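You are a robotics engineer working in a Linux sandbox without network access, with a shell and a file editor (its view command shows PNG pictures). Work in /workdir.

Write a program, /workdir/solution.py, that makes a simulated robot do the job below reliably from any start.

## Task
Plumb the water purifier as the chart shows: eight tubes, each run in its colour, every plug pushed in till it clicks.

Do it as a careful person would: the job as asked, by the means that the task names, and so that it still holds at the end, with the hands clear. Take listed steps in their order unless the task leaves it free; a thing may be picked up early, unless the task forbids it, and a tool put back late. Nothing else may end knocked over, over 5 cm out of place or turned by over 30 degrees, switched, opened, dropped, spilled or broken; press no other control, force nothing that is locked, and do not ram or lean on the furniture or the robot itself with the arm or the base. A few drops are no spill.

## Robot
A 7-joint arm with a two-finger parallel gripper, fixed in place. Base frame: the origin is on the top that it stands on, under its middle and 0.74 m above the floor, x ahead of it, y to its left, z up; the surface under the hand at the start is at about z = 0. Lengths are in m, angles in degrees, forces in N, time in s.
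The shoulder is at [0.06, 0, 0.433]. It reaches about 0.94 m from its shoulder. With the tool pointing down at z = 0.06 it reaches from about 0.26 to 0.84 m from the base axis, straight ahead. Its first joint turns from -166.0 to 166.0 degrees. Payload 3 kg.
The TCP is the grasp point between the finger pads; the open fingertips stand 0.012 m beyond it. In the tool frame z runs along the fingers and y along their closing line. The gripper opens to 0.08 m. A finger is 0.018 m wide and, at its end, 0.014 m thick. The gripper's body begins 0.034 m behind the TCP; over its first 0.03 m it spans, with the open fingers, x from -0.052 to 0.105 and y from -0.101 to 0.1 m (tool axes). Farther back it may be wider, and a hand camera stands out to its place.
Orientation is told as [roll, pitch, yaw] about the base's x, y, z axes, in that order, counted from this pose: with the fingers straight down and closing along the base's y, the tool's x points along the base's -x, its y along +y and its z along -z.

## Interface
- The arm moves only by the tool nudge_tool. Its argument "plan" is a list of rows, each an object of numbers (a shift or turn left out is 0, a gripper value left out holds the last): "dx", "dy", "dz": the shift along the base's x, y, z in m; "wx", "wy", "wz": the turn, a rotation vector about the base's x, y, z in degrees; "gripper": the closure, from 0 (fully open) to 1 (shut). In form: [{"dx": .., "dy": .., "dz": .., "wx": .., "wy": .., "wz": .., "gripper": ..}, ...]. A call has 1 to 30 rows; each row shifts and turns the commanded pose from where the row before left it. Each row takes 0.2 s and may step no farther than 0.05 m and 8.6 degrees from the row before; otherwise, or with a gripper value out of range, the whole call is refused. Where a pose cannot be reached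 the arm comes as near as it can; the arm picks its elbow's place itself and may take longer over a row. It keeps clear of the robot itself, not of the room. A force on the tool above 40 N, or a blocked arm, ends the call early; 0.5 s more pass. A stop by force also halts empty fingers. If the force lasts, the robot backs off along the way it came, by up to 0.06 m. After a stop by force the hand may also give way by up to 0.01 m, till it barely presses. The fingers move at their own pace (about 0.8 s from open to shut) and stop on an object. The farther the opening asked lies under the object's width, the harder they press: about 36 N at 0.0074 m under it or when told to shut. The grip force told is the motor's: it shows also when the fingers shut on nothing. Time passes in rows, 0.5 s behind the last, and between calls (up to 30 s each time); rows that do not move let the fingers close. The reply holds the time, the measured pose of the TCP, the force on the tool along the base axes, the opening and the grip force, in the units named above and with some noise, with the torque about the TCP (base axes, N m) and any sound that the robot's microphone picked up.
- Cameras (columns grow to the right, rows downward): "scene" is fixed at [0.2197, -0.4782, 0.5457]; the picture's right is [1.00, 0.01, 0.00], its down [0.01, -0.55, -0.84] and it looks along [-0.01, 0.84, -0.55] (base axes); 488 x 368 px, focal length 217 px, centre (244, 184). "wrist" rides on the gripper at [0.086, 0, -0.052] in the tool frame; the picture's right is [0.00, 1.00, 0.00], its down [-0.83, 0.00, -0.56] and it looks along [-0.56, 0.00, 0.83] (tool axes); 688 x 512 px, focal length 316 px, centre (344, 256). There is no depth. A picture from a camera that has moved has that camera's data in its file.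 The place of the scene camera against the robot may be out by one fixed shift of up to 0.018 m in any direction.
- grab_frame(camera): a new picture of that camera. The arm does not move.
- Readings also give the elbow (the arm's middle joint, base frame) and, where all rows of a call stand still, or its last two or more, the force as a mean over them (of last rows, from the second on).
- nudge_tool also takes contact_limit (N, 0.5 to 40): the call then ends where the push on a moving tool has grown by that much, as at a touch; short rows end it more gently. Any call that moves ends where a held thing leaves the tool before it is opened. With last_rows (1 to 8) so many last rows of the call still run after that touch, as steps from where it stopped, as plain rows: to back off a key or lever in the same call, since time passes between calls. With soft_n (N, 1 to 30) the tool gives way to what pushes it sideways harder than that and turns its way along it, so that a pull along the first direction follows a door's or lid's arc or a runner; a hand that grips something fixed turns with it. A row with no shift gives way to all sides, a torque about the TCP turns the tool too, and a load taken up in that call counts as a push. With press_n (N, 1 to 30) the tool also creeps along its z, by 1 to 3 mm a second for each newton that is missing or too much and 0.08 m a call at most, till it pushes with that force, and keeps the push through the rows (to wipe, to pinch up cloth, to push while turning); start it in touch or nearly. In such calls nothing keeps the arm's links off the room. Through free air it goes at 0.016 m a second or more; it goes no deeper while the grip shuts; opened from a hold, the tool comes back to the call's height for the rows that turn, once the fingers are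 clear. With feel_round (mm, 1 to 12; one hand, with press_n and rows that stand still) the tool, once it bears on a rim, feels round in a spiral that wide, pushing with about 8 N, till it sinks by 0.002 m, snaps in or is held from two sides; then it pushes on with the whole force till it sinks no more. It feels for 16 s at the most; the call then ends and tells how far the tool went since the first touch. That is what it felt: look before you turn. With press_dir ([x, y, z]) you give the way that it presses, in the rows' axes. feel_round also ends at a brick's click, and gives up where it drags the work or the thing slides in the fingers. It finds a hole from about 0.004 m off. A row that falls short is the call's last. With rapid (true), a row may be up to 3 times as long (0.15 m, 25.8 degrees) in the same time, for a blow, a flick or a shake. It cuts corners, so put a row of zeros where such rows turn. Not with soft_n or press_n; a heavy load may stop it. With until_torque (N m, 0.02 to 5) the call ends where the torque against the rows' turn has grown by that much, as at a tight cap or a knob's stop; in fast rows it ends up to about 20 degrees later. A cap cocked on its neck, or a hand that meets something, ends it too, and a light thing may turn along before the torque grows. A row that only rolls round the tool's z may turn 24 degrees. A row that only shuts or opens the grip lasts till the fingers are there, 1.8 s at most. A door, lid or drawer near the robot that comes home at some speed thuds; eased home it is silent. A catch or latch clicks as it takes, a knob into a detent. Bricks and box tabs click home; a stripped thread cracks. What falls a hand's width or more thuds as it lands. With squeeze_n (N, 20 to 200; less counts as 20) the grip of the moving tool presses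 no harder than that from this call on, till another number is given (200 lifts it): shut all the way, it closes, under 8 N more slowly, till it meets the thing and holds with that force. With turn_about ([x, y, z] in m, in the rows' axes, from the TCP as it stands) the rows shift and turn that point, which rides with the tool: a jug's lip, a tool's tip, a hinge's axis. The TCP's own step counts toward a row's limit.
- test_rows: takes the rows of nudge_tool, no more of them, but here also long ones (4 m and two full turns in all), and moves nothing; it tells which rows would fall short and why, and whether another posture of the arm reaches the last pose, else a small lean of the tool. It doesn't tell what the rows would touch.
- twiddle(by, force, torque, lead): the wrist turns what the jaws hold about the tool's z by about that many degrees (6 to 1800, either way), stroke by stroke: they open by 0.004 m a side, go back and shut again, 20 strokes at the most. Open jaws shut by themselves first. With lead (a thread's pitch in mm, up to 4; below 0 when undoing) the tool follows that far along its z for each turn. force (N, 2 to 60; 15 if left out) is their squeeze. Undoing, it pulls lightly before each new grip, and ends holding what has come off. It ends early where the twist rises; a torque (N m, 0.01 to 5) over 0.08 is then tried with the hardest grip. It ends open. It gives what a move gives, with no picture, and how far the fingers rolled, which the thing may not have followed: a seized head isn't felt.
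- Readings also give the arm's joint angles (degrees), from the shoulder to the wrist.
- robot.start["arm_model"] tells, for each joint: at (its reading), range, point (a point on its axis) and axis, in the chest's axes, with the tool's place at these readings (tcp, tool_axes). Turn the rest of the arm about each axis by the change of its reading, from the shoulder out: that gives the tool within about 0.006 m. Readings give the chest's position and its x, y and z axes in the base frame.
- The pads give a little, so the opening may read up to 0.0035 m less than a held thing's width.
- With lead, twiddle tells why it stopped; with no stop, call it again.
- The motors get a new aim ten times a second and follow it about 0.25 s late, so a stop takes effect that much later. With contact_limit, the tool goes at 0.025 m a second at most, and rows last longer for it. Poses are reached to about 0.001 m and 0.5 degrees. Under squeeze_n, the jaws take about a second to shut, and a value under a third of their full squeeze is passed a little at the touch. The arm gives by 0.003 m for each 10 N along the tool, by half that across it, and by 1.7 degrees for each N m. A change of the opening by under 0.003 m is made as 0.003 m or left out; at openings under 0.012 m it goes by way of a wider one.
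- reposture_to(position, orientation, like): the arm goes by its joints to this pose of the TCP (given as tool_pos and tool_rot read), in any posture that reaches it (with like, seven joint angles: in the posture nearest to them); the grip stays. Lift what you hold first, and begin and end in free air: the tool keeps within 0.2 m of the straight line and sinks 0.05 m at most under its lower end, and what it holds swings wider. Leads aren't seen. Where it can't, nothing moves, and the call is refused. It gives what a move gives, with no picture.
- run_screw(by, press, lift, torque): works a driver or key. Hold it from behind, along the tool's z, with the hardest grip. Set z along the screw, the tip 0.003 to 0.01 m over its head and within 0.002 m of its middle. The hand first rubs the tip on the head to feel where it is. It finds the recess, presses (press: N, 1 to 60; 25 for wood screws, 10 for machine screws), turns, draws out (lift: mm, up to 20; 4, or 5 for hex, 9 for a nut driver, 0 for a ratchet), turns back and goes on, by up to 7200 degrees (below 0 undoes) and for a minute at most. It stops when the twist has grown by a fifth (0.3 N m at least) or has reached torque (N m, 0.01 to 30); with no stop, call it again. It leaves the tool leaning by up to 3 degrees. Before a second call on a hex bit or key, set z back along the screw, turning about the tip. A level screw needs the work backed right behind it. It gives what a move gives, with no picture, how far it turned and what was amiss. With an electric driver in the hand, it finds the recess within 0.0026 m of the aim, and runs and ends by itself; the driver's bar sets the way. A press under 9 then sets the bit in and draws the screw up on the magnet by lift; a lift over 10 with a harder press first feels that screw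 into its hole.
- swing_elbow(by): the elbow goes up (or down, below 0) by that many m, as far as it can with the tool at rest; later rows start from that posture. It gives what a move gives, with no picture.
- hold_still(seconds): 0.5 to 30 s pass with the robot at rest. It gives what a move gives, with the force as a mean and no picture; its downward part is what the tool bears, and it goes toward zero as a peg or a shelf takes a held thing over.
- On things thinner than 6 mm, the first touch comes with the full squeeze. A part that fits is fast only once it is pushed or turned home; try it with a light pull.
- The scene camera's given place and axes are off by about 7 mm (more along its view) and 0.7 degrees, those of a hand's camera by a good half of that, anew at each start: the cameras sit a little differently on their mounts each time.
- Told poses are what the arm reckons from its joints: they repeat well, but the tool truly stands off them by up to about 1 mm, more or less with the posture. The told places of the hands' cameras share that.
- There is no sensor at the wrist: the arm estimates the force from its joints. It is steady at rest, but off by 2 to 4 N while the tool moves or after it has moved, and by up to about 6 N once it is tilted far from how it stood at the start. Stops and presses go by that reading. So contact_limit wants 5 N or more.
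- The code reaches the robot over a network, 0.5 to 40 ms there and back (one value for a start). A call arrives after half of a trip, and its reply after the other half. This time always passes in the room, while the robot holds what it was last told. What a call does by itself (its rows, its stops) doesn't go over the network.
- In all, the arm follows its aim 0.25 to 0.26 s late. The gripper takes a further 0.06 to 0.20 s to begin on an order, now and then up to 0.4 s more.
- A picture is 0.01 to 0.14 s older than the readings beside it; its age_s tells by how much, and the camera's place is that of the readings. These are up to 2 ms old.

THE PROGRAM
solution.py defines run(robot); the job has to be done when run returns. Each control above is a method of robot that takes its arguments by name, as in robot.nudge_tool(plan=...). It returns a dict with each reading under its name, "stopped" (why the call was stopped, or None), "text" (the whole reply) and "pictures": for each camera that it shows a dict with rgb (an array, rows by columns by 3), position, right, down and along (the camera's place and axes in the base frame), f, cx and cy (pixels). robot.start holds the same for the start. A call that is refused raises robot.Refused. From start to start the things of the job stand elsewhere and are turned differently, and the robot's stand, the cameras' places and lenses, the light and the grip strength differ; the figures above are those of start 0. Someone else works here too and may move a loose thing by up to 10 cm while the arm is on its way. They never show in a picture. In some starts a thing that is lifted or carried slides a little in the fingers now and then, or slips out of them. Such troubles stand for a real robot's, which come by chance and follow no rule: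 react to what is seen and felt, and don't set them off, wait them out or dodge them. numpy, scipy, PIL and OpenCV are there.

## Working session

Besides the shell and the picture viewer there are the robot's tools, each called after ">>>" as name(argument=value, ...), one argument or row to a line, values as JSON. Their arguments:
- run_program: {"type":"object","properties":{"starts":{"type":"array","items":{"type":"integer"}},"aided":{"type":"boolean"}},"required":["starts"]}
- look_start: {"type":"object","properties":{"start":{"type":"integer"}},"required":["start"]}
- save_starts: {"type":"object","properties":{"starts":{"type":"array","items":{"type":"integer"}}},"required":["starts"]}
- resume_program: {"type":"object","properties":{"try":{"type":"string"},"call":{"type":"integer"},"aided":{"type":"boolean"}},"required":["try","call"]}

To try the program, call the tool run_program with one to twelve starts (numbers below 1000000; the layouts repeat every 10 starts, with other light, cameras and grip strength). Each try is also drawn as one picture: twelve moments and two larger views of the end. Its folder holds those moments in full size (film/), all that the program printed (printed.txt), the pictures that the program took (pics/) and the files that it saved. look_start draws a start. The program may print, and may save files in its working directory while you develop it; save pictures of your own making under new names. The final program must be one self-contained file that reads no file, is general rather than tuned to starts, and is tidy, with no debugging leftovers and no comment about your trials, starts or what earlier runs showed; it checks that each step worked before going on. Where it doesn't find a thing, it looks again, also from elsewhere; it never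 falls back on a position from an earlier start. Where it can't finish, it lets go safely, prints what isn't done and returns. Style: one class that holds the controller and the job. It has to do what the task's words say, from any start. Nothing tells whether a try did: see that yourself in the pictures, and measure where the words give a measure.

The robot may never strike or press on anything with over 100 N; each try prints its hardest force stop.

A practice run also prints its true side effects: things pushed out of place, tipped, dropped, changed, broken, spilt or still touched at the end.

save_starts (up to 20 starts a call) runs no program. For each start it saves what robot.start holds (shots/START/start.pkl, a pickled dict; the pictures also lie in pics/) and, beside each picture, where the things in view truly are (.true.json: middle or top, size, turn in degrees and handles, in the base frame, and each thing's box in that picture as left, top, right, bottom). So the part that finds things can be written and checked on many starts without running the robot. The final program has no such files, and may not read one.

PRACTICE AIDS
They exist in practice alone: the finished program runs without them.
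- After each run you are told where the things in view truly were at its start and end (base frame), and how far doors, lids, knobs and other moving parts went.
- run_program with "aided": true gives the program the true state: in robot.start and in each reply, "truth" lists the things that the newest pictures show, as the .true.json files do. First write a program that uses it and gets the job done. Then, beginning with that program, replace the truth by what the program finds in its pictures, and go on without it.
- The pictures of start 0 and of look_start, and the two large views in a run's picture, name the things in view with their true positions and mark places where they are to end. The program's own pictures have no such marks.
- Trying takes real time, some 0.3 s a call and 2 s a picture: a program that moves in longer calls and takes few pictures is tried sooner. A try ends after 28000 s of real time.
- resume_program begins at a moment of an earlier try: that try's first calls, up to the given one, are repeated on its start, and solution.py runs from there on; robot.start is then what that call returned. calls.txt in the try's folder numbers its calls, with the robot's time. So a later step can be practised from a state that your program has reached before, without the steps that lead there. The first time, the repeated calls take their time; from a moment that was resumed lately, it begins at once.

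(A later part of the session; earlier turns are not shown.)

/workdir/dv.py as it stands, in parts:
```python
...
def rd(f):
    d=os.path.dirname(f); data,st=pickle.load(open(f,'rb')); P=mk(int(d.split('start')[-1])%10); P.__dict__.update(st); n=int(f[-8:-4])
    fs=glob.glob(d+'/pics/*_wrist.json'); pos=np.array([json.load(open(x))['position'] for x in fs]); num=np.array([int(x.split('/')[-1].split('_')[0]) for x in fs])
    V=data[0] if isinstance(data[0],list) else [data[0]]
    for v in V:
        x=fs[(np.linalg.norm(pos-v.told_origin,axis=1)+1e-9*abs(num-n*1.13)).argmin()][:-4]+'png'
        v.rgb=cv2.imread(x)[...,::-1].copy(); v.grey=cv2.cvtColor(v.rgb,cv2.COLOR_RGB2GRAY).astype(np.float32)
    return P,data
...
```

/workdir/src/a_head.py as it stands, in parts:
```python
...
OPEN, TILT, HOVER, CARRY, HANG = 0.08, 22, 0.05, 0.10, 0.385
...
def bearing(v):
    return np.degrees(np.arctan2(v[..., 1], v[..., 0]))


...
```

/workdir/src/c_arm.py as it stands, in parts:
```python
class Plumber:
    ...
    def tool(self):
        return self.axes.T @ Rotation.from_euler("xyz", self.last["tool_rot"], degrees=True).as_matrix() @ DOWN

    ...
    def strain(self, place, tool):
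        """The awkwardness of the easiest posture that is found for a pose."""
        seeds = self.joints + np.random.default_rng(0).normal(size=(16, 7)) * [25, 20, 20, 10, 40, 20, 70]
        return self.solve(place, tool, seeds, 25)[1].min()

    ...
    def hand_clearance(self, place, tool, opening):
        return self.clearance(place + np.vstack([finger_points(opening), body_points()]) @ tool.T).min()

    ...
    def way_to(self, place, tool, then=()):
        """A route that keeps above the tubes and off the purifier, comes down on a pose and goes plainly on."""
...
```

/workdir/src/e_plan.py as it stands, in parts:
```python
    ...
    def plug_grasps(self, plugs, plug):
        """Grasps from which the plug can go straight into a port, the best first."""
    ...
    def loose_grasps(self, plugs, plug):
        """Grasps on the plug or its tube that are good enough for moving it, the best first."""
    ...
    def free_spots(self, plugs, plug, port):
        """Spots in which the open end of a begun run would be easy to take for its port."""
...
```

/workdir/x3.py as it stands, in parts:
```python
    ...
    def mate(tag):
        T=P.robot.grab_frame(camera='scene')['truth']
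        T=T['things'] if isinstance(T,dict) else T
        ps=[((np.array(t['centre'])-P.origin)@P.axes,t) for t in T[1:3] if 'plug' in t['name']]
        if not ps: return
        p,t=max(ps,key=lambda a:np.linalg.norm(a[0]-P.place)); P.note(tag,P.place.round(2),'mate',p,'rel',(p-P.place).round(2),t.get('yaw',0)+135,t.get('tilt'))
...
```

>>> run_program(
  starts=[100,101,102,103,104,105,106,107,108,109],
)

```text
start 100: the program ran to its end; ended at 2392 s after 1417 calls; force stops 0; side effects: none; picture: runs/036_start100/film.png
truly, at the start (base frame, m): red tube middle [0.541, 0.308, 0.004]; stem plug middle [0.6, 0.201, 0.008], turned -163.0 degrees; stem plug middle [0.554, 0.187, 0.008], turned -163.0 degrees; yellow tube middle [0.618, 0.4, 0.004]; stem plug middle [0.726, 0.342, 0.008], turned -129.0 degrees; stem plug middle [0.696, 0.305, 0.008], turned -129.0 degrees; yellow tube middle [0.499, 0.189, 0.004]; stem plug middle [0.581, 0.098, 0.008], turned -149.0 degrees; stem plug middle [0.54, 0.073, 0.008], turned -149.0 degrees; yellow tube middle [0.371, 0.117, 0.007]; stem plug middle [0.413, 0.004, 0.008], turned -171.0 degrees; stem plug middle [0.364, -0.007, 0.007], turned -173.0 degrees; black tube middle [0.392, 0.144, 0.005]; stem plug middle [0.486, 0.065, 0.007], turned -140.0 degrees; stem plug middle [0.457, 0.042, 0.008], turned -136.0 degrees; blue tube middle [0.688, 0.357, 0.012]
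truly, at the end (base frame, m): yellow tube middle [0.542, 0.14, 0.024]; stem plug middle [0.552, -0.005, 0.04], turned 45.0 degrees; black tube middle [0.451, 0.058, 0.026]; stem plug middle [0.484, -0.073, 0.04], turned -135.0 degrees; blue tube middle [0.372, -0.028, 0.027]; stem plug middle [0.517, -0.039, 0.04], turned -135.0 degrees; stem plug middle [0.382, -0.175, 0.04], turned -136.0 degrees; blue tube middle [0.284, -0.111, 0.022]; stem plug middle [0.416, -0.141, 0.04], turned -135.0 degrees; stem plug middle [0.314, -0.243, 0.04], turned -135.0 degrees; blue tube middle [0.318, -0.076, 0.024]; stem plug middle [0.45, -0.107, 0.04], turned -135.0 degrees; stem plug middle [0.348, -0.209, 0.04], turned -135.0 degrees
END 16 2392.3 546

start 101: the program ran to its end; ended at 3600 s after 2495 calls; force stops 2, the hardest at 40 N; side effects: none; picture: runs/036_start101/film.png
truly, at the start (base frame, m): red tube middle [0.232, 0.42, 0.004]; stem plug middle [0.33, 0.487, 0.008], turned -67.0 degrees; stem plug middle [0.344, 0.466, 0.008], turned -59.0 degrees; yellow tube middle [0.199, 0.514, 0.011]; stem plug middle [0.221, 0.629, 0.008], turned 176.0 degrees; stem plug middle [0.263, 0.614, 0.016], turned 141.0 degrees; yellow tube middle [0.183, 0.346, 0.006]; stem plug middle [0.286, 0.405, 0.008], turned 124.0 degrees; stem plug middle [0.3, 0.324, 0.01], turned 76.0 degrees; yellow tube middle [0.133, 0.214, 0.004]; stem plug middle [0.248, 0.253, 0.008], turned -82.0 degrees; stem plug middle [0.255, 0.211, 0.008], turned -82.0 degrees; black tube middle [0.195, 0.268, 0.005]; stem plug middle [0.317, 0.289, 0.008], turned -96.0 degrees; stem plug middle [0.312, 0.241, 0.008], turned -95.0 degrees; blue tube middle [0.165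, 0.589, 0.006]
truly, at the end (base frame, m): red tube middle [0.276, 0.62, 0.025]; stem plug middle [0.394, 0.67, 0.04], turned -91.0 degrees; stem plug middle [0.394, 0.574, 0.04], turned -90.0 degrees; yellow tube middle [0.284, 0.383, 0.025]; stem plug middle [0.394, 0.286, 0.04], turned 89.0 degrees; stem plug middle [0.394, 0.478, 0.04], turned 91.0 degrees; yellow tube middle [0.284, 0.527, 0.028]; stem plug middle [0.394, 0.43, 0.04], turned 90.0 degrees; stem plug middle [0.394, 0.622, 0.04], turned 90.0 degrees; yellow tube middle [0.279, 0.454, 0.024]; stem plug middle [0.394, 0.526, 0.04], turned -89.0 degrees; stem plug middle [0.394, 0.382, 0.04], turned -90.0 degrees; black tube middle [0.279, 0.256, 0.025]; stem plug middle [0.394, 0.334, 0.04], turned -90.0 degrees; stem plug middle [0.394, 0.19, 0.04], turned -90.0 degrees; blue tube middle [0.284, 0.143, 0.025]
END 16 3600.2 617

start 102: the program ran to its end; ended at 2565 s after 1650 calls; force stops 0; side effects: none; picture: runs/036_start102/film.png
truly, at the start (base frame, m): red tube middle [0.59, 0.333, 0.004]; stem plug middle [0.657, 0.23, 0.008], turned -159.0 degrees; stem plug middle [0.612, 0.212, 0.008], turned -158.0 degrees; yellow tube middle [0.568, 0.47, 0.004]; stem plug middle [0.652, 0.386, 0.014], turned -145.0 degrees; stem plug middle [0.639, 0.372, 0.008], turned -135.0 degrees; yellow tube middle [0.463, 0.294, 0.006]; stem plug middle [0.571, 0.251, 0.011], turned 75.0 degrees; stem plug middle [0.558, 0.222, 0.008], turned 47.0 degrees; yellow tube middle [0.324, 0.2, 0.004]; stem plug middle [0.397, 0.102, 0.008], turned -155.0 degrees; stem plug middle [0.354, 0.081, 0.008], turned -155.0 degrees; black tube middle [0.449, 0.199, 0.004]; stem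 plug middle [0.526, 0.104, 0.008], turned -154.0 degrees; stem plug middle [0.483, 0.082, 0.008], turned -151.0 degrees; blue tube middle [0.664, 0.428, 0.004]
truly, at the end (base frame, m): red tube middle [0.706, 0.386, 0.022]; yellow tube middle [0.541, 0.21, 0.023]; yellow tube middle [0.588, 0.264, 0.025]; yellow tube middle [0.723, 0.292, 0.031]; black tube middle [0.453, 0.129, 0.023]; stem plug middle [0.484, -0.003, 0.04], turned -135.0 degrees; blue tube middle [0.371, 0.041, 0.024]; stem plug middle [0.517, 0.031, 0.04], turned -134.0 degrees; stem plug middle [0.382, -0.105, 0.04], turned -135.0 degrees; blue tube middle [0.283, -0.041, 0.022]; stem plug middle [0.314, -0.172, 0.04], turned -136.0 degrees; blue tube middle [0.317, -0.007, 0.023]; stem plug middle [0.45, -0.037, 0.04], turned -135.0 degrees; stem plug middle [0.348, -0.139, 0.04], turned -135.0 degrees
END 16 2565.4 405

start 103: the program ran to its end; ended at 2290 s after 1524 calls; force stops 0; side effects: none; picture: runs/036_start103/film.png
truly, at the start (base frame, m): red tube middle [0.419, 0.211, 0.004]; stem plug middle [0.527, 0.153, 0.008], turned -129.0 degrees; stem plug middle [0.497, 0.116, 0.008], turned -129.0 degrees; yellow tube middle [0.567, 0.271, 0.009]; stem plug middle [0.688, 0.269, 0.007], turned -97.0 degrees; stem plug middle [0.686, 0.254, 0.008], turned -90.0 degrees; yellow tube middle [0.409, 0.114, 0.004]; stem plug middle [0.507, 0.041, 0.008], turned -138.0 degrees; stem plug middle [0.472, 0.009, 0.008], turned -138.0 degrees; yellow tube middle [0.272, -0.01, 0.004]; stem plug middle [0.362, -0.094, 0.008], turned -144.0 degrees; stem plug middle [0.323, -0.122, 0.008], turned -144.0 degrees; black tube middle [0.339, 0.034, 0.004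]; stem plug middle [0.446, -0.025, 0.008], turned -130.0 degrees; stem plug middle [0.415, -0.062, 0.008], turned -130.0 degrees; blue tube middle [0.557, 0.287, 0.009]
truly, at the end (base frame, m): red tube middle [0.419, 0.211, 0.004]; stem plug middle [0.527, 0.153, 0.008], turned -130.0 degrees; stem plug middle [0.497, 0.116, 0.008], turned -129.0 degrees; yellow tube middle [0.652, 0.351, 0.004]; stem plug middle [0.752, 0.279, 0.008], turned -139.0 degrees; stem plug middle [0.701, 0.235, 0.008], turned -143.0 degrees; yellow tube middle [0.409, 0.114, 0.004]; stem plug middle [0.507, 0.041, 0.008], turned -138.0 degrees; stem plug middle [0.472, 0.009, 0.008], turned -138.0 degrees; yellow tube middle [0.061, -0.23, 0.004]; stem plug middle [0.165, -0.304, 0.008], turned -139.0 degrees; stem plug middle [0.082, -0.359, 0.008], turned -159.0 degrees; black tube middle [0.339, 0.034, 0.004]; stem plug middle [0.446, -0.025, 0.008], turned -130.0 degrees; stem plug middle [0.415, -0.062, 0.008], turned -130.0 degrees; blue tube middle [0.244, -0.132, 0.018]
Not done: the blue tube between PURE and METER IN.
Not done: the black tube between DRAIN IN and WASTE.
Not done: the yellow tube between PUMP OUT and MEMBRANE IN.
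Not done: the yellow tube between PUMP IN and CARBON OUT.
Not done: the yellow tube between SEDIMENT OUT and CARBON IN.
Not done: the red tube between SEDIMENT IN and FEED OUT.
END 5 2290.3 683

start 104: the program ran to its end; ended at 2396 s after 1486 calls; force stops 0; side effects: none; picture: runs/036_start104/film.png
truly, at the start (base frame, m): red tube middle [0.52, 0.312, 0.005]; stem plug middle [0.591, 0.213, 0.008], turned -155.0 degrees; stem plug middle [0.557, 0.198, 0.014], turned -151.0 degrees; yellow tube middle [0.583, 0.403, 0.004]; stem plug middle [0.703, 0.377, 0.008], turned -113.0 degrees; stem plug middle [0.684, 0.333, 0.008], turned -113.0 degrees; yellow tube middle [0.442, 0.206, 0.006]; stem plug middle [0.511, 0.112, 0.008], turned -155.0 degrees; stem plug middle [0.501, 0.098, 0.007], turned -142.0 degrees; yellow tube middle [0.348, 0.173, 0.004]; stem plug middle [0.425, 0.078, 0.008], turned -152.0 degrees; stem plug middle [0.383, 0.055, 0.008], turned -152.0 degrees; black tube middle [0.425, 0.104, 0.005]; stem plug middle [0.526, 0.031, 0.008], turned -144.0 degrees; stem plug middle [0.487, 0.003, 0.008], turned -144.0 degrees; blue tube middle [0.514, 0.211, 0.006]
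truly, at the end (base frame, m): red tube middle [0.704, 0.315, 0.024]; yellow tube middle [0.589, 0.194, 0.022]; yellow tube middle [0.643, 0.242, 0.025]; yellow tube middle [0.543, 0.141, 0.025]; stem plug middle [0.552, -0.005, 0.04], turned 44.0 degrees; black tube middle [0.447, 0.051, 0.024]; stem plug middle [0.484, -0.073, 0.04], turned -135.0 degrees; blue tube middle [0.371, -0.03, 0.023]; stem plug middle [0.518, -0.039, 0.04], turned -135.0 degrees; stem plug middle [0.382, -0.175, 0.04], turned -135.0 degrees; blue tube middle [0.284, -0.111, 0.022]; stem plug middle [0.416, -0.141, 0.04], turned -135.0 degrees; stem plug middle [0.314, -0.243, 0.04], turned -136.0 degrees; blue tube middle [0.317, -0.078, 0.022]; stem plug middle [0.45, -0.107, 0.04], turned -135.0 degrees; stem plug middle [0.348, -0.209, 0.04], turned -135.0 degrees
END 16 2395.6 610

start 105: the program ran to its end; ended at 1995 s after 1396 calls; force stops 1, the hardest at 40 N; side effects: none; picture: runs/036_start105/film.png
truly, at the start (base frame, m): red tube middle [0.257, -0.044, 0.004]; stem plug middle [0.356, 0.027, 0.008], turned -66.0 degrees; stem plug middle [0.369, -0.002, 0.008], turned -57.0 degrees; yellow tube middle [0.205, 0.084, 0.004]; stem plug middle [0.248, 0.199, 0.008], turned -32.0 degrees; stem plug middle [0.289, 0.173, 0.008], turned -32.0 degrees; yellow tube middle [0.345, -0.022, 0.005]; stem plug middle [0.455, 0.033, 0.007], turned -75.0 degrees; stem plug middle [0.467, -0.014, 0.007], turned -74.0 degrees; yellow tube middle [0.445, -0.241, 0.004]; stem plug middle [0.533, -0.155, 0.008], turned -57.0 degrees; stem plug middle [0.559, -0.196, 0.008], turned -57.0 degrees; black tube middle [0.503, -0.178, 0.01]; stem plug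 middle [0.53, -0.06, 0.008], turned -29.0 degrees; stem plug middle [0.572, -0.083, 0.008], turned -28.0 degrees; blue tube middle [0.307, 0.004, 0.012]
truly, at the end (base frame, m): red tube middle [0.255, 0.137, 0.023]; stem plug middle [0.3, 0.257, 0.04], turned -45.0 degrees; yellow tube middle [0.372, 0.023, 0.022]; yellow tube middle [0.426, -0.025, 0.023]; yellow tube middle [0.324, 0.077, 0.024]; stem plug middle [0.334, 0.223, 0.04], turned -45.0 degrees; black tube middle [0.513, -0.117, 0.023]; stem plug middle [0.639, -0.082, 0.04], turned -45.0 degrees; blue tube middle [0.595, -0.195, 0.029]; stem plug middle [0.605, -0.048, 0.04], turned -45.0 degrees; stem plug middle [0.741, -0.184, 0.04], turned -45.0 degrees; blue tube middle [0.643, -0.249, 0.026]; stem plug middle [0.673, -0.116, 0.04], turned -45.0 degrees; stem plug middle [0.775, -0.218, 0.04], turned -45.0 degrees; blue tube middle [0.676, -0.282, 0.022]; stem plug middle [0.707, -0.15, 0.04], turned -44.0 degrees
END 16 1995.4 308

start 106: the program ran to its end; ended at 2443 s after 1641 calls; force stops 1, the hardest at 40 N; side effects: none; picture: runs/036_start106/film.png
truly, at the start (base frame, m): red tube middle [0.483, 0.146, 0.005]; stem plug middle [0.596, 0.091, 0.007], turned -125.0 degrees; stem plug middle [0.563, 0.061, 0.007], turned -123.0 degrees; yellow tube middle [0.623, 0.329, 0.004]; stem plug middle [0.712, 0.245, 0.008], turned -144.0 degrees; stem plug middle [0.673, 0.217, 0.008], turned -144.0 degrees; yellow tube middle [0.352, 0.036, 0.006]; stem plug middle [0.465, 0.023, 0.012], turned 93.0 degrees; stem plug middle [0.466, -0.001, 0.01], turned 63.0 degrees; yellow tube middle [0.38, -0.145, 0.083]; stem plug middle [0.326, -0.069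, 0.014], turned 40.0 degrees; stem plug middle [0.306, -0.083, 0.015], turned 63.0 degrees; black tube middle [0.297, -0.033, 0.007]; stem plug middle [0.414, -0.052, 0.008], turned 87.0 degrees; stem plug middle [0.404, -0.083, 0.01], turned 58.0 degrees; blue tube middle [0.456, 0.233, 0.004]
truly, at the end (base frame, m): red tube middle [0.48, 0.146, 0.004]; stem plug middle [0.593, 0.091, 0.008], turned -125.0 degrees; stem plug middle [0.564, 0.06, 0.008], turned -124.0 degrees; yellow tube middle [0.623, 0.329, 0.004]; stem plug middle [0.712, 0.245, 0.008], turned -144.0 degrees; stem plug middle [0.673, 0.217, 0.008], turned -144.0 degrees; stem plug middle [0.112, -0.354, 0.009], turned 42.0 degrees; stem plug middle [0.173, -0.283, 0.008], turned 58.0 degrees; yellow tube middle [0.677, 0.384, 0.004]; stem plug middle [0.795, 0.338, 0.008], turned -123.0 degrees; stem plug middle [0.751, 0.285, 0.008], turned -130.0 degrees; black tube middle [0.246, 0.271, 0.004]; stem plug middle [0.347, 0.193, 0.008], turned -139.0 degrees; stem plug middle [0.28, 0.15, 0.008], turned -152.0 degrees; blue tube middle [0.246, -0.135, 0.015]; stem plug middle [0.373, -0.162, 0.007], turned -116.0 degrees
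Not done: the blue tube between PURE and METER IN.
Not done: the black tube between DRAIN IN and WASTE.
Not done: the yellow tube between PUMP OUT and MEMBRANE IN.
Not done: the yellow tube between PUMP IN and CARBON OUT.
Not done: the yellow tube between SEDIMENT OUT and CARBON IN.
Not done: the red tube between SEDIMENT IN and FEED OUT.
END 5 2443.3 720

start 107: the program ran to its end; ended at 2026 s after 1338 calls; force stops 0; side effects: none; picture: runs/036_start107/film.png
truly, at the start (base frame, m): red tube middle [0.494, 0.268, 0.004]; stem plug middle [0.6, 0.204, 0.008], turned -132.0 degrees; stem plug middle [0.566, 0.17, 0.008], turned -132.0 degrees; yellow tube middle [0.675, 0.353, 0.004]; stem plug middle [0.792, 0.317, 0.008], turned -118.0 degrees; stem plug middle [0.769, 0.275, 0.008], turned -118.0 degrees; yellow tube middle [0.486, 0.155, 0.004]; stem plug middle [0.59, 0.09, 0.008], turned -133.0 degrees; stem plug middle [0.558, 0.055, 0.008], turned -133.0 degrees; yellow tube middle [0.304, 0.058, 0.006]; stem plug middle [0.391, -0.023, 0.008], turned -144.0 degrees; stem plug middle [0.372, -0.044, 0.008], turned -136.0 degrees; black tube middle [0.363, 0.093, 0.007]; stem plug middle [0.484, 0.067, 0.007], turned -112.0 degrees; stem plug middle [0.464, 0.029, 0.007], turned -110.0 degrees; blue tube middle [0.557, 0.324, 0.004]
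truly, at the end (base frame, m): red tube middle [0.705, 0.315, 0.023]; yellow tube middle [0.642, 0.242, 0.025]; yellow tube middle [0.589, 0.195, 0.023]; yellow tube middle [0.541, 0.139, 0.023]; black tube middle [0.452, 0.058, 0.022]; stem plug middle [0.484, -0.073, 0.04], turned -135.0 degrees; blue tube middle [0.371, -0.029, 0.024]; stem plug middle [0.518, -0.039, 0.04], turned -135.0 degrees; stem plug middle [0.382, -0.175, 0.04], turned -135.0 degrees; blue tube middle [0.283, -0.111, 0.022]; stem plug middle [0.416, -0.141, 0.04], turned -135.0 degrees; stem plug middle [0.314, -0.242, 0.04], turned -135.0 degrees; blue tube middle [0.317, -0.077, 0.023]; stem plug middle [0.45, -0.107, 0.04], turned -135.0 degrees; stem plug middle [0.348, -0.209, 0.04], turned -135.0 degrees
END 16 2026.4 298

start 108: the program ran to its end; ended at 3020 s after 2002 calls; force stops 2, the hardest at 40 N; side effects: none; picture: runs/036_start108/film.png
truly, at the start (base frame, m): red tube middle [0.526, 0.355, 0.004]; stem plug middle [0.621, 0.276, 0.008], turned -140.0 degrees; stem plug middle [0.584, 0.248, 0.008], turned -141.0 degrees; yellow tube middle [0.538, 0.488, 0.004]; stem plug middle [0.65, 0.424, 0.008], turned -135.0 degrees; stem plug middle [0.57, 0.362, 0.008], turned -152.0 degrees; yellow tube middle [0.486, 0.262, 0.004]; stem plug middle [0.586, 0.191, 0.008], turned -137.0 degrees; stem plug middle [0.55, 0.158, 0.008], turned -137.0 degrees; yellow tube middle [0.347, 0.084, 0.004]; stem plug middle [0.445, 0.013, 0.008], turned -138.0 degrees; stem plug middle [0.413, -0.022, 0.008], turned -138.0 degrees; black tube middle [0.322, 0.174, 0.006]; stem plug middle [0.441, 0.147, 0.007], turned -115.0 degrees; stem plug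 middle [0.422, 0.102, 0.008], turned -115.0 degrees; blue tube middle [0.625, 0.434, 0.011]
truly, at the end (base frame, m): red tube middle [0.722, 0.394, 0.025]; stem plug middle [0.823, 0.337, 0.04], turned -135.0 degrees; stem plug middle [0.755, 0.269, 0.04], turned -135.0 degrees; yellow tube middle [0.642, 0.312, 0.026]; stem plug middle [0.789, 0.303, 0.04], turned -135.0 degrees; yellow tube middle [0.541, 0.211, 0.026]; yellow tube middle [0.589, 0.265, 0.021]; stem plug middle [0.721, 0.235, 0.04], turned -135.0 degrees; black tube middle [0.451, 0.128, 0.025]; stem plug middle [0.484, -0.003, 0.04], turned -135.0 degrees; blue tube middle [0.373, 0.042, 0.026]; stem plug middle [0.382, -0.105, 0.04], turned 44.0 degrees; stem plug middle [0.518, 0.031, 0.04], turned 45.0 degrees; blue tube middle [0.317, -0.006, 0.023]; stem plug middle [0.45, -0.037, 0.04], turned -135.0 degrees; stem plug middle [0.348, -0.139, 0.04], turned -135.0 degrees
END 16 3020.3 491

start 109: the program ran to its end; ended at 2252 s after 1415 calls; force stops 0; side effects: none; picture: runs/036_start109/film.png
truly, at the start (base frame, m): red tube middle [0.227, 0.272, 0.004]; stem plug middle [0.349, 0.267, 0.008], turned -104.0 degrees; stem plug middle [0.338, 0.22, 0.008], turned -104.0 degrees; yellow tube middle [0.235, 0.516, 0.004]; yellow tube middle [0.218, 0.162, 0.004]; stem plug middle [0.339, 0.18, 0.008], turned -93.0 degrees; stem plug middle [0.337, 0.132, 0.008], turned -93.0 degrees; yellow tube middle [0.233, -0.023, 0.004]; stem plug middle [0.355, -0.019, 0.008], turned -100.0 degrees; stem plug middle [0.347, -0.066, 0.008], turned -100.0 degrees; black tube middle [0.23, 0.072, 0.004]; stem plug middle [0.352, 0.09, 0.008], turned -93.0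 degrees; stem plug middle [0.349, 0.042, 0.008], turned -93.0 degrees; blue tube middle [0.229, 0.398, 0.004]; blue tube middle [0.132, -0.183, 0.004]; stem plug middle [0.254, -0.182, 0.008], turned -101.0 degrees
truly, at the end (base frame, m): black tube middle [0.279, 0.061, 0.022]; stem plug middle [0.394, -0.01, 0.04], turned -90.0 degrees; blue tube middle [0.284, -0.059, 0.023]; stem plug middle [0.394, 0.038, 0.04], turned -89.0 degrees; stem plug middle [0.394, -0.154, 0.04], turned -90.0 degrees; blue tube middle [0.279, -0.13, 0.023]; stem plug middle [0.394, -0.058, 0.04], turned -90.0 degrees; stem plug middle [0.394, -0.202, 0.04], turned -90.0 degrees; blue tube middle [0.286, -0.154, 0.022]; stem plug middle [0.394, -0.106, 0.04], turned -90.0 degrees; stem plug middle [0.394, -0.25, 0.04], turned -90.0 degrees
END 16 2252.4 317
```

```bash
cd /workdir; python3 lg.py '036_start10[36]' 0:22
```

```text
##### 036_start103 steps 60 refused 0
55 blu-15 PARK blu -141,-214,8,-16° st8 g0.6 to -270,455 1 0.38 1
121 blu-15 @-62,-377,9,27° H S20,-7,5 e no(-3.9,10.6,-7.5) OK
193 blu=12 @-61,-237,8,37° L S20,-9,1 e OK
248 blu-11 @-270,451,8,-7° H S20,-8,4 e no(-1.7,11.7,-6.5) OK
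328 blu=14 @-96,-296,14,-53° h0.12 S17,-9,-7 e OK
384 blu-13 PARK yel -95,353,9,44° st98 g1.7 to -70,360 0.3 0.33 1
430 blu-13 PARK yel -79,-120,8,-10° st8 g0.2 to -70,-405 0.3 0.38 1
480 blu-13 PARK blu -43,268,9,-1° st8 g1.7 to -70,295 0.3 0.38 1
522 blu-13 PARK blu -70,294,10,1° st8 g1.3 to -100,305 0.3 0.38 1
567 blu-13 PARK blu -92,267,8,-11° st8 g1.4 to -290,285 0.8 0.38 1
623 blu-13 @-305,184,9,-21° H S21,-7,3 e OK
696 blu=9 MOVE -66,-128,7,41° st8 g2.4 to -90,-114 20 0.1 1
729 blu=9 |T no way was found to move the plug
"""""""""
##### 036_start106 steps 60 refused 0
44 blu-15 PARK blu -103,-237,7,-42° st44 g1.0 to -70,-425 0.2 0.36 1
95 blu-15 PARK bla -110,-50,8,63° st44 g1.2 to -290,75 0.6 0.36 1
162 blu-15 @-75,-374,9,8° H S19,-9,0 e OK
224 blu=12 @-54,-241,8,33° L S18,-9,0 e no(-0.1,10.6,-11.5) OK
281 blu-11 @-72,-425,7,-5° H S21,-9,1 e OK
348 blu=14 @-60,-296,9,-30° h0.12 S20,-10,-5 e OK
400 blu-13 PARK yel -88,35,13,48° st107 g1.7 to -70,-480 0.3 0.32 1
453 blu-13 PARK yel -126,-152,14,-168° st8 g0.4 to -70,420 0.4 0.38 1 |retrace
516 blu-13 @-128,221,7,32° H S20,-8,0 e OK
584 blu=9 MOVE -66,-128,7,41° st8 g2.5 to -90,-114 20 0.1 1
620 blu=9 |T no way was found to move the plug
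"""""""""""
```

```bash
cd /workdir && cat mo.py dv.py t24.py; ls runs/036_start103/*.pkl | sed -n 1,40p | xargs -n1 basename | tr '\n' ' '; python3 mo.py 036_start103 696 729
```

```text
# top-down mosaic of surveys: mo.py RUN n1 n2 ... 
from dv import *
def mosaic(P,V,pl,s=700,lines=True):
    xs=np.arange(.03,-.47,-1/s); ys=np.arange(.7,-.7,-1/s)
    G=np.stack(np.meshgrid(xs,ys,indexing='ij'),-1); G=np.concatenate([G,np.full(G.shape[:2]+(1,),.008)],-1)
    best=np.full(G.shape[:2],9.); im=np.zeros(G.shape[:2]+(3,),np.uint8)
    for v in V:
        p,R=tool_of(P,v); P.classified(v,p,R,.08)
        uv=project(v,G).astype(np.float32); ok=np.isfinite(cv2.remap(v.maps['table'],uv[...,0],uv[...,1],0,borderValue=np.nan))
        d=np.where(ok,np.linalg.norm((G-v.origin)[...,:2]*[.5,1],axis=-1),9); m=d<best; best[m]=d[m]
        im[m]=cv2.remap(v.rgb[...,::-1].copy(),uv[...,0],uv[...,1],1)[m]
    f=lambda Q:np.c_[(.7-Q[:,1])*s,(.03-Q[:,0])*s].round().astype(np.int32)
    for k,p in enumerate(pl):
        if lines and p.course is not None: cv2.polylines(im,[f(p.course)],False,(255,0,255),1)
        a=f(np.array([p.centre+TIP*p.axis])); cv2.putText(im,str(p.port) if p.port is not None else 'o',tuple(a[0].tolist()),0,.4,(255,255,0),1)
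    return im
if __name__=='__main__':
    ims=[]; run=None
    for a in sys.argv[1:]:
        if '_' in a: run=a; continue
        if a=='-': LN=False; continue
        fs=sorted(glob.glob(f'/workdir/runs/{run}/survey_*.pkl')); f=min(fs,key=lambda f:abs(int(f[-8:-4])-int(a)))
        P,(V,pl)=rd(f); im=mosaic(P,V,pl,lines=globals().get('LN',True)); cv2.putText(im,run[-2:]+':'+f[-8:-4],(5,20),0,.6,(255,255,255),2); ims.append(im)
    tile(ims,2 if len(ims)>3 else 1)
import sys,pickle,glob,json,numpy as np,time,os
np.set_printoptions(precision=3,suppress=True,linewidth=220)
for f in sorted(glob.glob('/workdir/src/[a-m]_*.py')): exec(compile(open(f).read(),f,'exec')) if os.path.basename(f)<'c' else None
exec(compile(''.join(open(f).read() for f in sorted(glob.glob('/workdir/src/[c-m]_*.py'))),'cls','exec'))
def pic(run,n):
    d=glob.glob('/workdir/runs/'+run)[0]; p=json.load(open(f'{d}/pics/{n:03d}_wrist.json')); p['rgb']=cv2.imread(f'{d}/pics/{n:03d}_wrist.png')[...,::-1].copy(); return p
def mk(i=0): return Plumber(SimpleNamespace(start=pickle.load(open(f'/workdir/shots/{i}/start.pkl','rb'))))
Plumber.note=lambda s,*a:print(*a)
def rd(f):
    d=os.path.dirname(f); data,st=pickle.load(open(f,'rb')); P=mk(int(d.split('start')[-1])%10); P.__dict__.update(st); n=int(f[-8:-4])
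    fs=glob.glob(d+'/pics/*_wrist.json'); pos=np.array([json.load(open(x))['position'] for x in fs]); num=np.array([int(x.split('/')[-1].split('_')[0]) for x in fs])
    V=data[0] if isinstance(data[0],list) else [data[0]]
    for v in V:
        x=fs[(np.linalg.norm(pos-v.told_origin,axis=1)+1e-9*abs(num-n*1.13)).argmin()][:-4]+'png'
        v.rgb=cv2.imread(x)[...,::-1].copy(); v.grey=cv2.cvtColor(v.rgb,cv2.COLOR_RGB2GRAY).astype(np.float32)
    return P,data
def tool_of(P,v):
    R=v.told_axes@np.c_[Y,unit(np.array([-.83,0,-.56])),unit(SIGHT)].T
    return (v.told_origin-R@CAMERA-P.origin)@P.axes, P.axes.T@R
def tile(ims,c,f='v/a.png'):
    ims=list(ims)
    while len(ims)%c: ims.append(ims[0]*0)
    cv2.imwrite('/workdir/'+f,np.vstack([np.hstack(ims[i:i+c]) for i in range(0,len(ims),c)]))
def at_call(P,d,n):
    import ast
    for l in open(glob.glob('/workdir/runs/'+d)[0]+'/trace.txt'):
        if int(l.split()[0])<=n: last=l
    D={x.split(':')[0]:x.split(':',1)[1] for x in ast.literal_eval(last.split('=>')[1].strip()) if ':' in x}
    P.last={k:ast.literal_eval(D[k].strip()) for k in ('tool_pos','tool_rot','joint angles','force','grip_width')}
from dv import *
for f in sys.argv[1:]:
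    P,(V,pl)=rd(f'runs/032_start{f.split(":")[0]}/survey_{int(f.split(":")[1]):04d}.pkl')
    for v in V: p,R=tool_of(P,v); P.classified(v,p,R,.08)
    runs=[run for run in CHART if not P.plugged>=set(run[1:])]
    m=P.opening_move(V,pl,runs[0]); print(f,m.plug.pose,m.port,m.zone,m.cost,[(t.colour,t.centre) for t in m.in_way],'crossed',crossed(m.plug),'mis',P.misfortune(m.plug.centre,'pick'),P.steps_spent[runs[0]])
    G=P.plug_grasps(pl,m.plug); print(len(G),[round(g.cost,1) for g in G[:5]], P.joints, P.place)
    for g in G[:1]: print('strain',P.strain(g.place,g.tool), bool(P.way_to(g.place+HOVER*Z,g.tool,[(g.place,g.tool)])[0]))
sight_0158.pkl sight_0219.pkl sight_0298.pkl sight_0359.pkl sight_0673.pkl survey_0055.pkl survey_0121.pkl survey_0193.pkl survey_0248.pkl survey_0328.pkl survey_0384.pkl survey_0430.pkl survey_0480.pkl survey_0522.pkl survey_0567.pkl survey_0623.pkl survey_0696.pkl survey_0729.pkl survey_0744.pkl survey_0759.pkl survey_0774.pkl survey_0789.pkl survey_0804.pkl survey_0819.pkl survey_0834.pkl survey_0849.pkl survey_0864.pkl survey_0879.pkl survey_0894.pkl survey_0909.pkl survey_0924.pkl survey_0939.pkl survey_0954.pkl survey_0969.pkl survey_0984.pkl survey_0999.pkl survey_1014.pkl survey_1029.pkl survey_1044.pkl survey_1059.pkl 
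```

View /workdir/v/a.png

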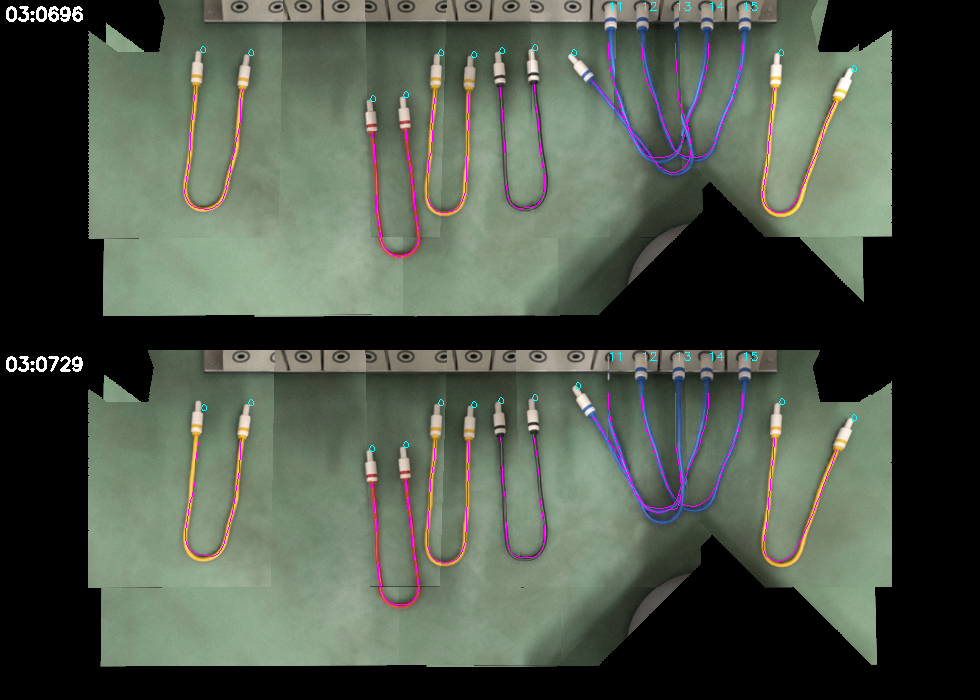

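```bash
cd /workdir && cat > t31.py <<'EOF'
from dv import *
for f in sys.argv[1:]:
    run,n=f.split(':')
    P,(V,pl)=rd(f'runs/{run}/survey_{int(n):04d}.pkl')
    runs=P.open_runs; _,*ports=runs[0]
    plug=next(p.mate for p in pl if p.port in ports); port=sum(ports)-plug.mate.port
    print(f,plug.pose,port,plug.certainty,'base at',-P.origin@P.axes, P.joints,P.place)
    G=P.plug_grasps(pl,plug); print(len(G),[round(g.cost,1) for g in G[:5]])
    seen=[]
    for g in G:
        k=tuple(g.tool.round(2).ravel())
        if k in seen: continue
        seen.append(k); s=P.strain(g.place,g.tool)
        print(' yaw',round(bearing(-g.tool[:,0])),'tilt',round(np.degrees(np.arccos(-g.tool[2,2]))),round(g.cost,1),'strain',round(s,1),'clear',round(P.hand_clearance(g.place,g.tool,.03)*1e3,1), bool(P.way_to(g.place+HOVER*Z,g.tool,[(g.place,g.tool)])[0]) if s<8 else '-')
    L=P.loose_grasps(pl,plug); print('loose',len(L),[(round(g.station,3),round(g.cost,1),round(P.strain(g.place,g.tool),1)) for g in L[:8]])
    print('spots',P.free_spots(pl,plug,port))
EOF
python3 t31.py 036_start103:696 036_start103:729
```

```text
036_start103:696 [-0.066 -0.128  0.007 40.687  0.832] 9 147.91158319417016 base at [-0.4   -0.31   0.001] [ 57.2  61.  -55.7  82.2  66.2  83.1  33.7] [-0.11   0.365  0.21 ]
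0 []
loose 2 [(0.008, np.float64(2.4), np.float64(0.0)), (0.008, np.float64(3.7), np.float64(0.0))]
spots [(np.float64(0.05000000000000064), array([-0.09 , -0.114,  0.007]), np.float64(20.0)), (np.float64(0.15000000000000013), array([-0.12 , -0.124,  0.007]), np.float64(20.0)), (np.float64(0.45000000000000046), array([-0.09 , -0.114,  0.007]), np.float64(40.0)), (np.float64(0.5000000000000002), array([-0.09 , -0.124,  0.007]), np.float64(0.0))]
036_start103:729 [-0.042 -0.132  0.008 32.89   0.955] 9 147.73247198718667 base at [-0.4   -0.31   0.001] [ 54.8  62.8 -54.4  76.9  65.9  84.   36.2] [-0.11   0.382  0.209]
0 []
loose 0 []
spots [(np.float64(0.15000000000000013), array([-0.12 , -0.124,  0.007]), np.float64(20.0)), (np.float64(0.5250000000000002), array([-0.105, -0.134,  0.007]), np.float64(0.0)), (np.float64(0.6250000000000001), array([-0.135, -0.144,  0.007]), np.float64(0.0)), (np.float64(0.7), array([-0.06 , -0.114,  0.007]), np.float64(0.0))]
```

```bash
cd /workdir && python3 lg.py '036_start10[01245789]' 0:99 x | cut -c1-170
```

```text
##### 036_start100 steps 23 refused 0
47 blu-15 PARK blu -57,-208,9,-12° st8 g0.1 to -290,125 0.8 0.38 1
blu-15 blu=12 blu-11 297 blu=14 @-97,-304,10,-53° L S20,-11,-9 |T the plug does not sit well in the hand
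blu=14 392 blu-13 PARK bla -107,-57,8,-1° st8 g0.5 to -290,50 0.6 0.38 1
452 blu-13 PARK yel -77,-174,8,-43° st125 g2.1 to -290,-60 1.1 0.31 1
blu-13 580 blu=9 @-102,-115,8,54° L S19,-9,2 e no(-0.4,12.2,-12.3) OK
639 bla-10 PARK yel -292,-67,8,-7° st8 g0.2 to -270,-80 0.5 0.38 1
691 bla-10 PARK yel -70,24,8,-14° st8 g0.2 to -70,310 1.9 0.38 1
bla-10 bla=7 866 yel-8 PARK red -140,114,8,-28° st8 g0.2 to -270,150 0.6 0.38 1
924 yel-8 @-269,-78,8,4° H S19,-8,3 e no(-2.4,12.0,-11.3) OK
yel=4 1052 yel-3 @-128,346,8,5° H S16,-8,0 e no(-0.6,9.5,-13.8) OK
yel=6 yel-5 yel=1 1294 red-2 @-269,153,8,5° H S19,-7,3 e no(-2.3,11.7,-12.4) OK
red=0 
##### 036_start101 steps 52 refused 0
46 blu-15 PARK blu -72,-249,8,-30° st8 g0.6 to -70,360 0.5 0.38 1
108 blu-15 @-91,-357,9,-19° H S19,-9,2 e no(-1.7,10.7,-11.4) OK
174 blu=12 @-48,-251,8,30° L S19,-8,2 e no(-0.3,12.1,-7.0) OK
231 blu-14 c13 @-71,360,8,3° H S21,-8,1 e OK
303 blu=11 |T no way was found to move the plug
""""""""""""""""""""623 blu=11 MOVE -63,-188,8,30° st8 g10.6 to -60,-162 20 0.2 1
blu=11 706 blu-13 PARK yel -180,318,7,85° st8 g1.2 to -70,360 0.3 0.38 1
757 blu-13 PARK bla -89,-69,10,-7° st8 g0.2 to -70,310 1.6 0.38 1
808 blu-13 PARK yel -153,-56,9,9° st8 g0.2 to -100,-405 2.3 0.38 1
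869 blu-13 PARK blu -57,237,7,2° st125 g1.9 to -100,-25 0.5 0.31 1
924 blu-13 @-105,-107,9,-8° L S20,-8,2 e no(-0.4,11.4,-8.8) OK
979 blu=9 @-121,-102,8,61° L S21,-9,1 x e OK
1039 bla-10 PARK yel -101,14,10,-13° st8 g2.2 to -290,435 1 0.38 1
bla-10 bla=7 1226 yel-8 PARK red -70,177,9,25° st44 g0.9 to -70,305 1 0.36 1
1278 yel-8 @-68,360,8,1° H S19,-9,2 e no(-0.7,11.3,-8.6) OK
1351 yel=4 @-50,93,8,30° L S17,-9,0 e no(-0.7,9.5,-11.5) OK
yel-3 1485 yel=6 @-95,75,28,-56° L S16,-8,-4 x x x x x S15,-8,-4 x x x x x |T the plug did not find the hole |retrace
1604 yel=6 @-111,48,9,-55° L S18,-2,9 S17,-8,-4 S18,-8,-4 x x x x x S18,-8,-4 x x x x x |T the plug did not find the hole |retrace
1735 yel=6 @-107,47,11,-54° L S18,1,13 S19,-7,-4 S19,-7,-4 x x x x x S16,-7,-5 S15,2,16 S18,-4,3 x x x x x |T the plug did not find the hole
1876 yel=6 MOVE -110,47,10,-54° st8 g0.5 to -90,76 -20 0 1
1918 yel=6 @-110,52,10,-57° L S16,-1,12 S16,-8,-5 S17,-8,-4 x x x x x S17,-9,-4 x x x x x |T the plug did not find the hole
2041 yel=6 @-110,47,10,-55° L S16,3,20 S18,-5,4 S17,-8,-4 x x x x x S17,-8,-4 x e OK
2151 yel-5 PARK red -71,305,8,-2° st8 g0.2 to -70,405 0 0.38 1
2199 yel-5 PARK red -93,301,7,-27° st8 g0.2 to -100,330 0 0.38 1
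yel-5 yel=1 red-2 red=0 
##### 036_start102 steps 28 refused 0
39 blu-15 c8 PARK blu -77,-193,9,26° st44 g0.9 to -290,205 0.9 0.36 1
104 blu-15 @-163,-244,8,-1° g0.74/0/22 H S18,-8,2 e no(-2.4,11.2,-11.5) OK
blu=12 blu-11 blu=14 344 blu-13 PARK yel -162,255,9,-0° st98 g1.5 to -290,140 0.6 0.33 1
393 blu-13 PARK yel -141,-107,8,-20° st8 g0.2 to -290,-25 0.6 0.38 1
blu-13 523 blu=9 @-88,-117,8,49° L S18,-8,0 e no(-0.5,10.1,-10.5) OK
587 bla-10 @-67,-59,8,-16° g1.83/-20/22 L S18,-2,8 |T the plug does not sit well in the hand
bla-10 bla=7 755 yel-8 PARK red -68,124,9,-25° st8 g0.2 to -70,310 0 0.38 1
807 yel-8 PARK yel -113,92,8,1° st134 g2.1 to -70,255 0.1 0.31 1
yel-8 yel=4 980 yel-3 @-74,268,10,10° H S20,-8,2 e no(-0.3,12.0,-5.9) OK
yel=6 1107 yel-5 PARK red -69,312,9,3° st8 g0.1 to -100,330 0 0.38 1
yel-5 1209 yel=1 MOVE -155,2,12,-85° st62 g3.3 to -90,260 20 0 1 |retrace
1256 yel=1 l0.66 MOVE -280,277,12,-149° st8 g0.5 to -120,260 20 0.2 1 |retrace
1303 yel=1 MOVE -254,266,14,-123° st8 g0.3 to -105,280 20 0.3 1 |retrace
1350 yel=1 PARK red -100,337,9,8° st71 g1.1 to -290,240 0.5 0.31 1
1407 yel=1 @-113,267,17,-36° L S20,-5,10 S20,-5,10 S20,-5,10 e no(-11.0,7.0,1.4) no(5.4,10.3,-29.6) OK
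red-2 1554 red=0 MOVE -68,391,8,41° st71 g1.6 to -120,304 0 0.2 1
red=0 
##### 036_start104 steps 24 refused 0
49 blu-15 PARK blu -140,-207,8,-37° st8 g0.2 to -70,-115 0.7 0.38 1
95 blu-12 @-47,-344,8,-1° H S20,-8,2 e no(-0.4,11.8,-10.7) OK
156 blu=15 @-65,-347,7,-40° L S21,-8,1 x e OK
213 blu-11 @-71,-119,8,-4° H S20,-7,10 S20,-7,10 S20,-7,10 e no(-10.9,5.7,1.2) no(5.5,24.1,-2.2) no(6.3,25.6,-0.4) |T the plug did not click
302 blu-14 @-81,-290,9,-41° L S18,-11,-10 |T the plug does not sit well in the hand
blu-14 409 blu=11 @-73,-173,8,37° g0.81/0/22 L S18,-9,0 x e OK
468 blu-13 PARK red -133,160,9,-20° st44 g0.7 to -290,205 0.9 0.36 1
524 blu-13 PARK yel -116,14,8,-8° st62 g1.4 to -70,-480 2.3 0.35 1
583 blu-13 PARK yel -155,-53,8,-17° st53 g1.1 to -290,75 0.5 0.35 1
641 blu-13 PARK bla -284,39,9,59° st8 g0.3 to -270,-25 2.1 0.38 1
blu-13 blu=9 bla-10 876 bla=7 @-179,29,8,76° L |T it slipped out of the fingers
bla=7 yel-8 yel=4 yel-6 yel=3 1217 yel-5 @-101,-465,13,-4° H S18,-12,1 e no(-0.1,11.9,-10.2) OK
yel=1 1355 red-2 @-296,136,8,-12° H S21,-7,4 e no(-1.8,12.0,-9.5) OK
red=0 
##### 036_start105 steps 23 refused 64
blu-15 blu=12 151 blu-11 PARK blu -71,-424,8,-45° st53 g1.3 to -270,-185 0.5 0.35 1
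blu-11 282 blu=14 @-71,-299,9,-38° L S19,-10,-7 x e OK
345 blu-13 PARK bla -69,-28,8,16° st8 g0.2 to -270,75 0.6 0.38 1
400 blu-13 PARK yel -133,-94,8,-10° st8 g0.1 to -270,-75 0.6 0.38 1
blu-13 blu=9 bla-10 bla=7 yel-8 yel=4 831 yel-6 PARK red -128,158,8,-20° st8 g0.4 to -270,125 0.6 0.38 1
yel-6 yel=3 yel-5 yel=1 red-2 1225 red=0 @-56,380,8,32° |T something was under the hand
1261 red=0 @-56,380,8,33° |T something was under the hand
1300 red=0 MOVE -56,380,8,33° st44 g1.4 to -60,454 0 1.3 1
red=0 
##### 036_start107 steps 21 refused 0
51 blu-15 PARK blu -55,-232,9,-5° st8 g0.2 to -290,35 0.7 0.38 1
blu-15 blu=12 blu-11 blu=14 343 blu-13 PARK yel -107,-149,8,-9° st44 g0.7 to -290,45 0.5 0.36 1
405 blu-13 PARK bla -118,-37,8,65° st44 g0.9 to -290,365 0.8 0.36 1
blu-13 539 blu=9 @-89,-116,8,49° L S18,-8,1 e no(-0.1,11.3,-6.5) OK
601 bla-10 PARK yel -46,72,8,2° st8 g0.5 to -70,265 1.5 0.38 1
bla-10 bla=7 793 yel-8 PARK red -120,110,8,3° st8 g0.2 to -290,320 0.5 0.38 1
yel-8 yel=4 yel-3 yel=6 1096 yel-5 @-50,328,8,19° H S17,-8,2 e no(-1.2,10.1,-8.2) OK
yel=1 red-2 red=0 
##### 036_start108 steps 31 refused 17
54 blu-12 PARK bla -143,-45,8,20° st8 g0.2 to -100,5 0.5 0.38 1
104 blu-12 |T a move fell short
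"170 blu-15 PARK blu -94,-313,9,-3° st8 g0.2 to -290,-75 0.6 0.38 1
235 blu-15 @-169,-218,8,-91° H S18,-4,8 S19,-10,-4 S18,-5,7 x x x x x S18,-10,-5 S17,-10,-5 e OK
blu=12 blu-11 493 blu=14 @-83,-297,10,-45° L S19,-6,-0 S19,-8,-5 x x x x x S20,-9,-5 x x x x x |T the plug did not find the hole
596 blu=14 @-81,-324,10,-45° L S17,-9,-6 S17,-9,-5 S18,-9,-6 x e OK
664 blu-13 PARK yel -37,-138,8,-9° st44 g0.7 to -290,-45 0.6 0.36 1
728 blu-13 PARK bla -105,1,9,-25° st8 g0.2 to -290,105 1.1 0.38 1
788 blu-13 PARK blu -105,251,8,-26° st62 g2.8 to -70,-35 0.1 0.35 1
847 blu-13 PARK blu -74,-43,9,-22° st116 g1.9 to -100,-25 0.2 0.32 1
900 blu-13 PARK yel -297,-55,4,-11° st44 g0.7 to -70,335 0.2 0.36 1
blu-13 blu=9 1085 bla-10 @-308,-2,8,-25° H S20,-8,1 x e OK
bla=7 1212 yel-8 PARK red -113,127,8,-6° st8 g0.2 to -290,-70 0.7 0.38 1
1274 yel-8 PARK yel -71,89,8,-1° st8 g0.2 to -270,145 0.5 0.38 1
yel-8 yel=4 yel-3 yel=6 1592 yel-5 PARK yel -175,308,8,16° st8 g0.6 to -100,335 0.1 0.38 1
1645 yel-5 @-129,221,9,-29° H S19,-9,1 e OK |T2 the arm found no way along the row |retrace
yel=1 1777 red-2 @-290,-70,8,3° h0.34 S19,-8,4 e no(-2.0,12.3,-8.1) OK
1854 red=0 MOVE -47,227,42,-36° st125 g3.9 to -150,304 0 0.3 1
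1893 red=0 MOVE -81,250,9,-22° st98 g3.5 to -135,334 40 1.1 1
1936 red=0 @-117,323,9,30° Lr15 S20,-9,-6 S20,-8,-4 x e OK

##### 036_start109 steps 23 refused 8
45 blu-15 PARK blu -84,-231,8,31° st8 g0.2 to -70,-365 0.1 0.38 1
93 blu-15 PARK blu -146,-292,8,-11° st8 g1.3 to -290,-365 0.6 0.38 1
blu-15 226 blu=12 MOVE -20,-256,10,41° st62 g1.0 to -90,-220 20 0 1
263 blu=12 @-84,-196,8,79° g1.44/-30/22 L S20,-6,1 e OK |retrace |T2 a move fell short
blu-11 blu=14 458 blu-13 PARK yel -28,-124,8,-3° st44 g0.7 to -100,-385 0.3 0.36 1
blu-13 blu=9 631 bla-10 PARK yel -64,23,8,-3° st8 g0.2 to -70,230 0.2 0.38 1
680 bla-10 PARK bla -48,-20,8,-3° st8 g0.5 to -70,55 2.1 0.38 1
733 bla-10 @-82,-30,8,-26° H S16,-8,0 e no(-0.9,11.9,-9.6) OK
bla=7 845 yel-8 PARK red -63,111,8,-14° st8 g0.2 to -290,-440 2.2 0.38 1
yel-8 yel=4 yel-6 yel=3 yel-5 yel=1 red-2 red=0 
```

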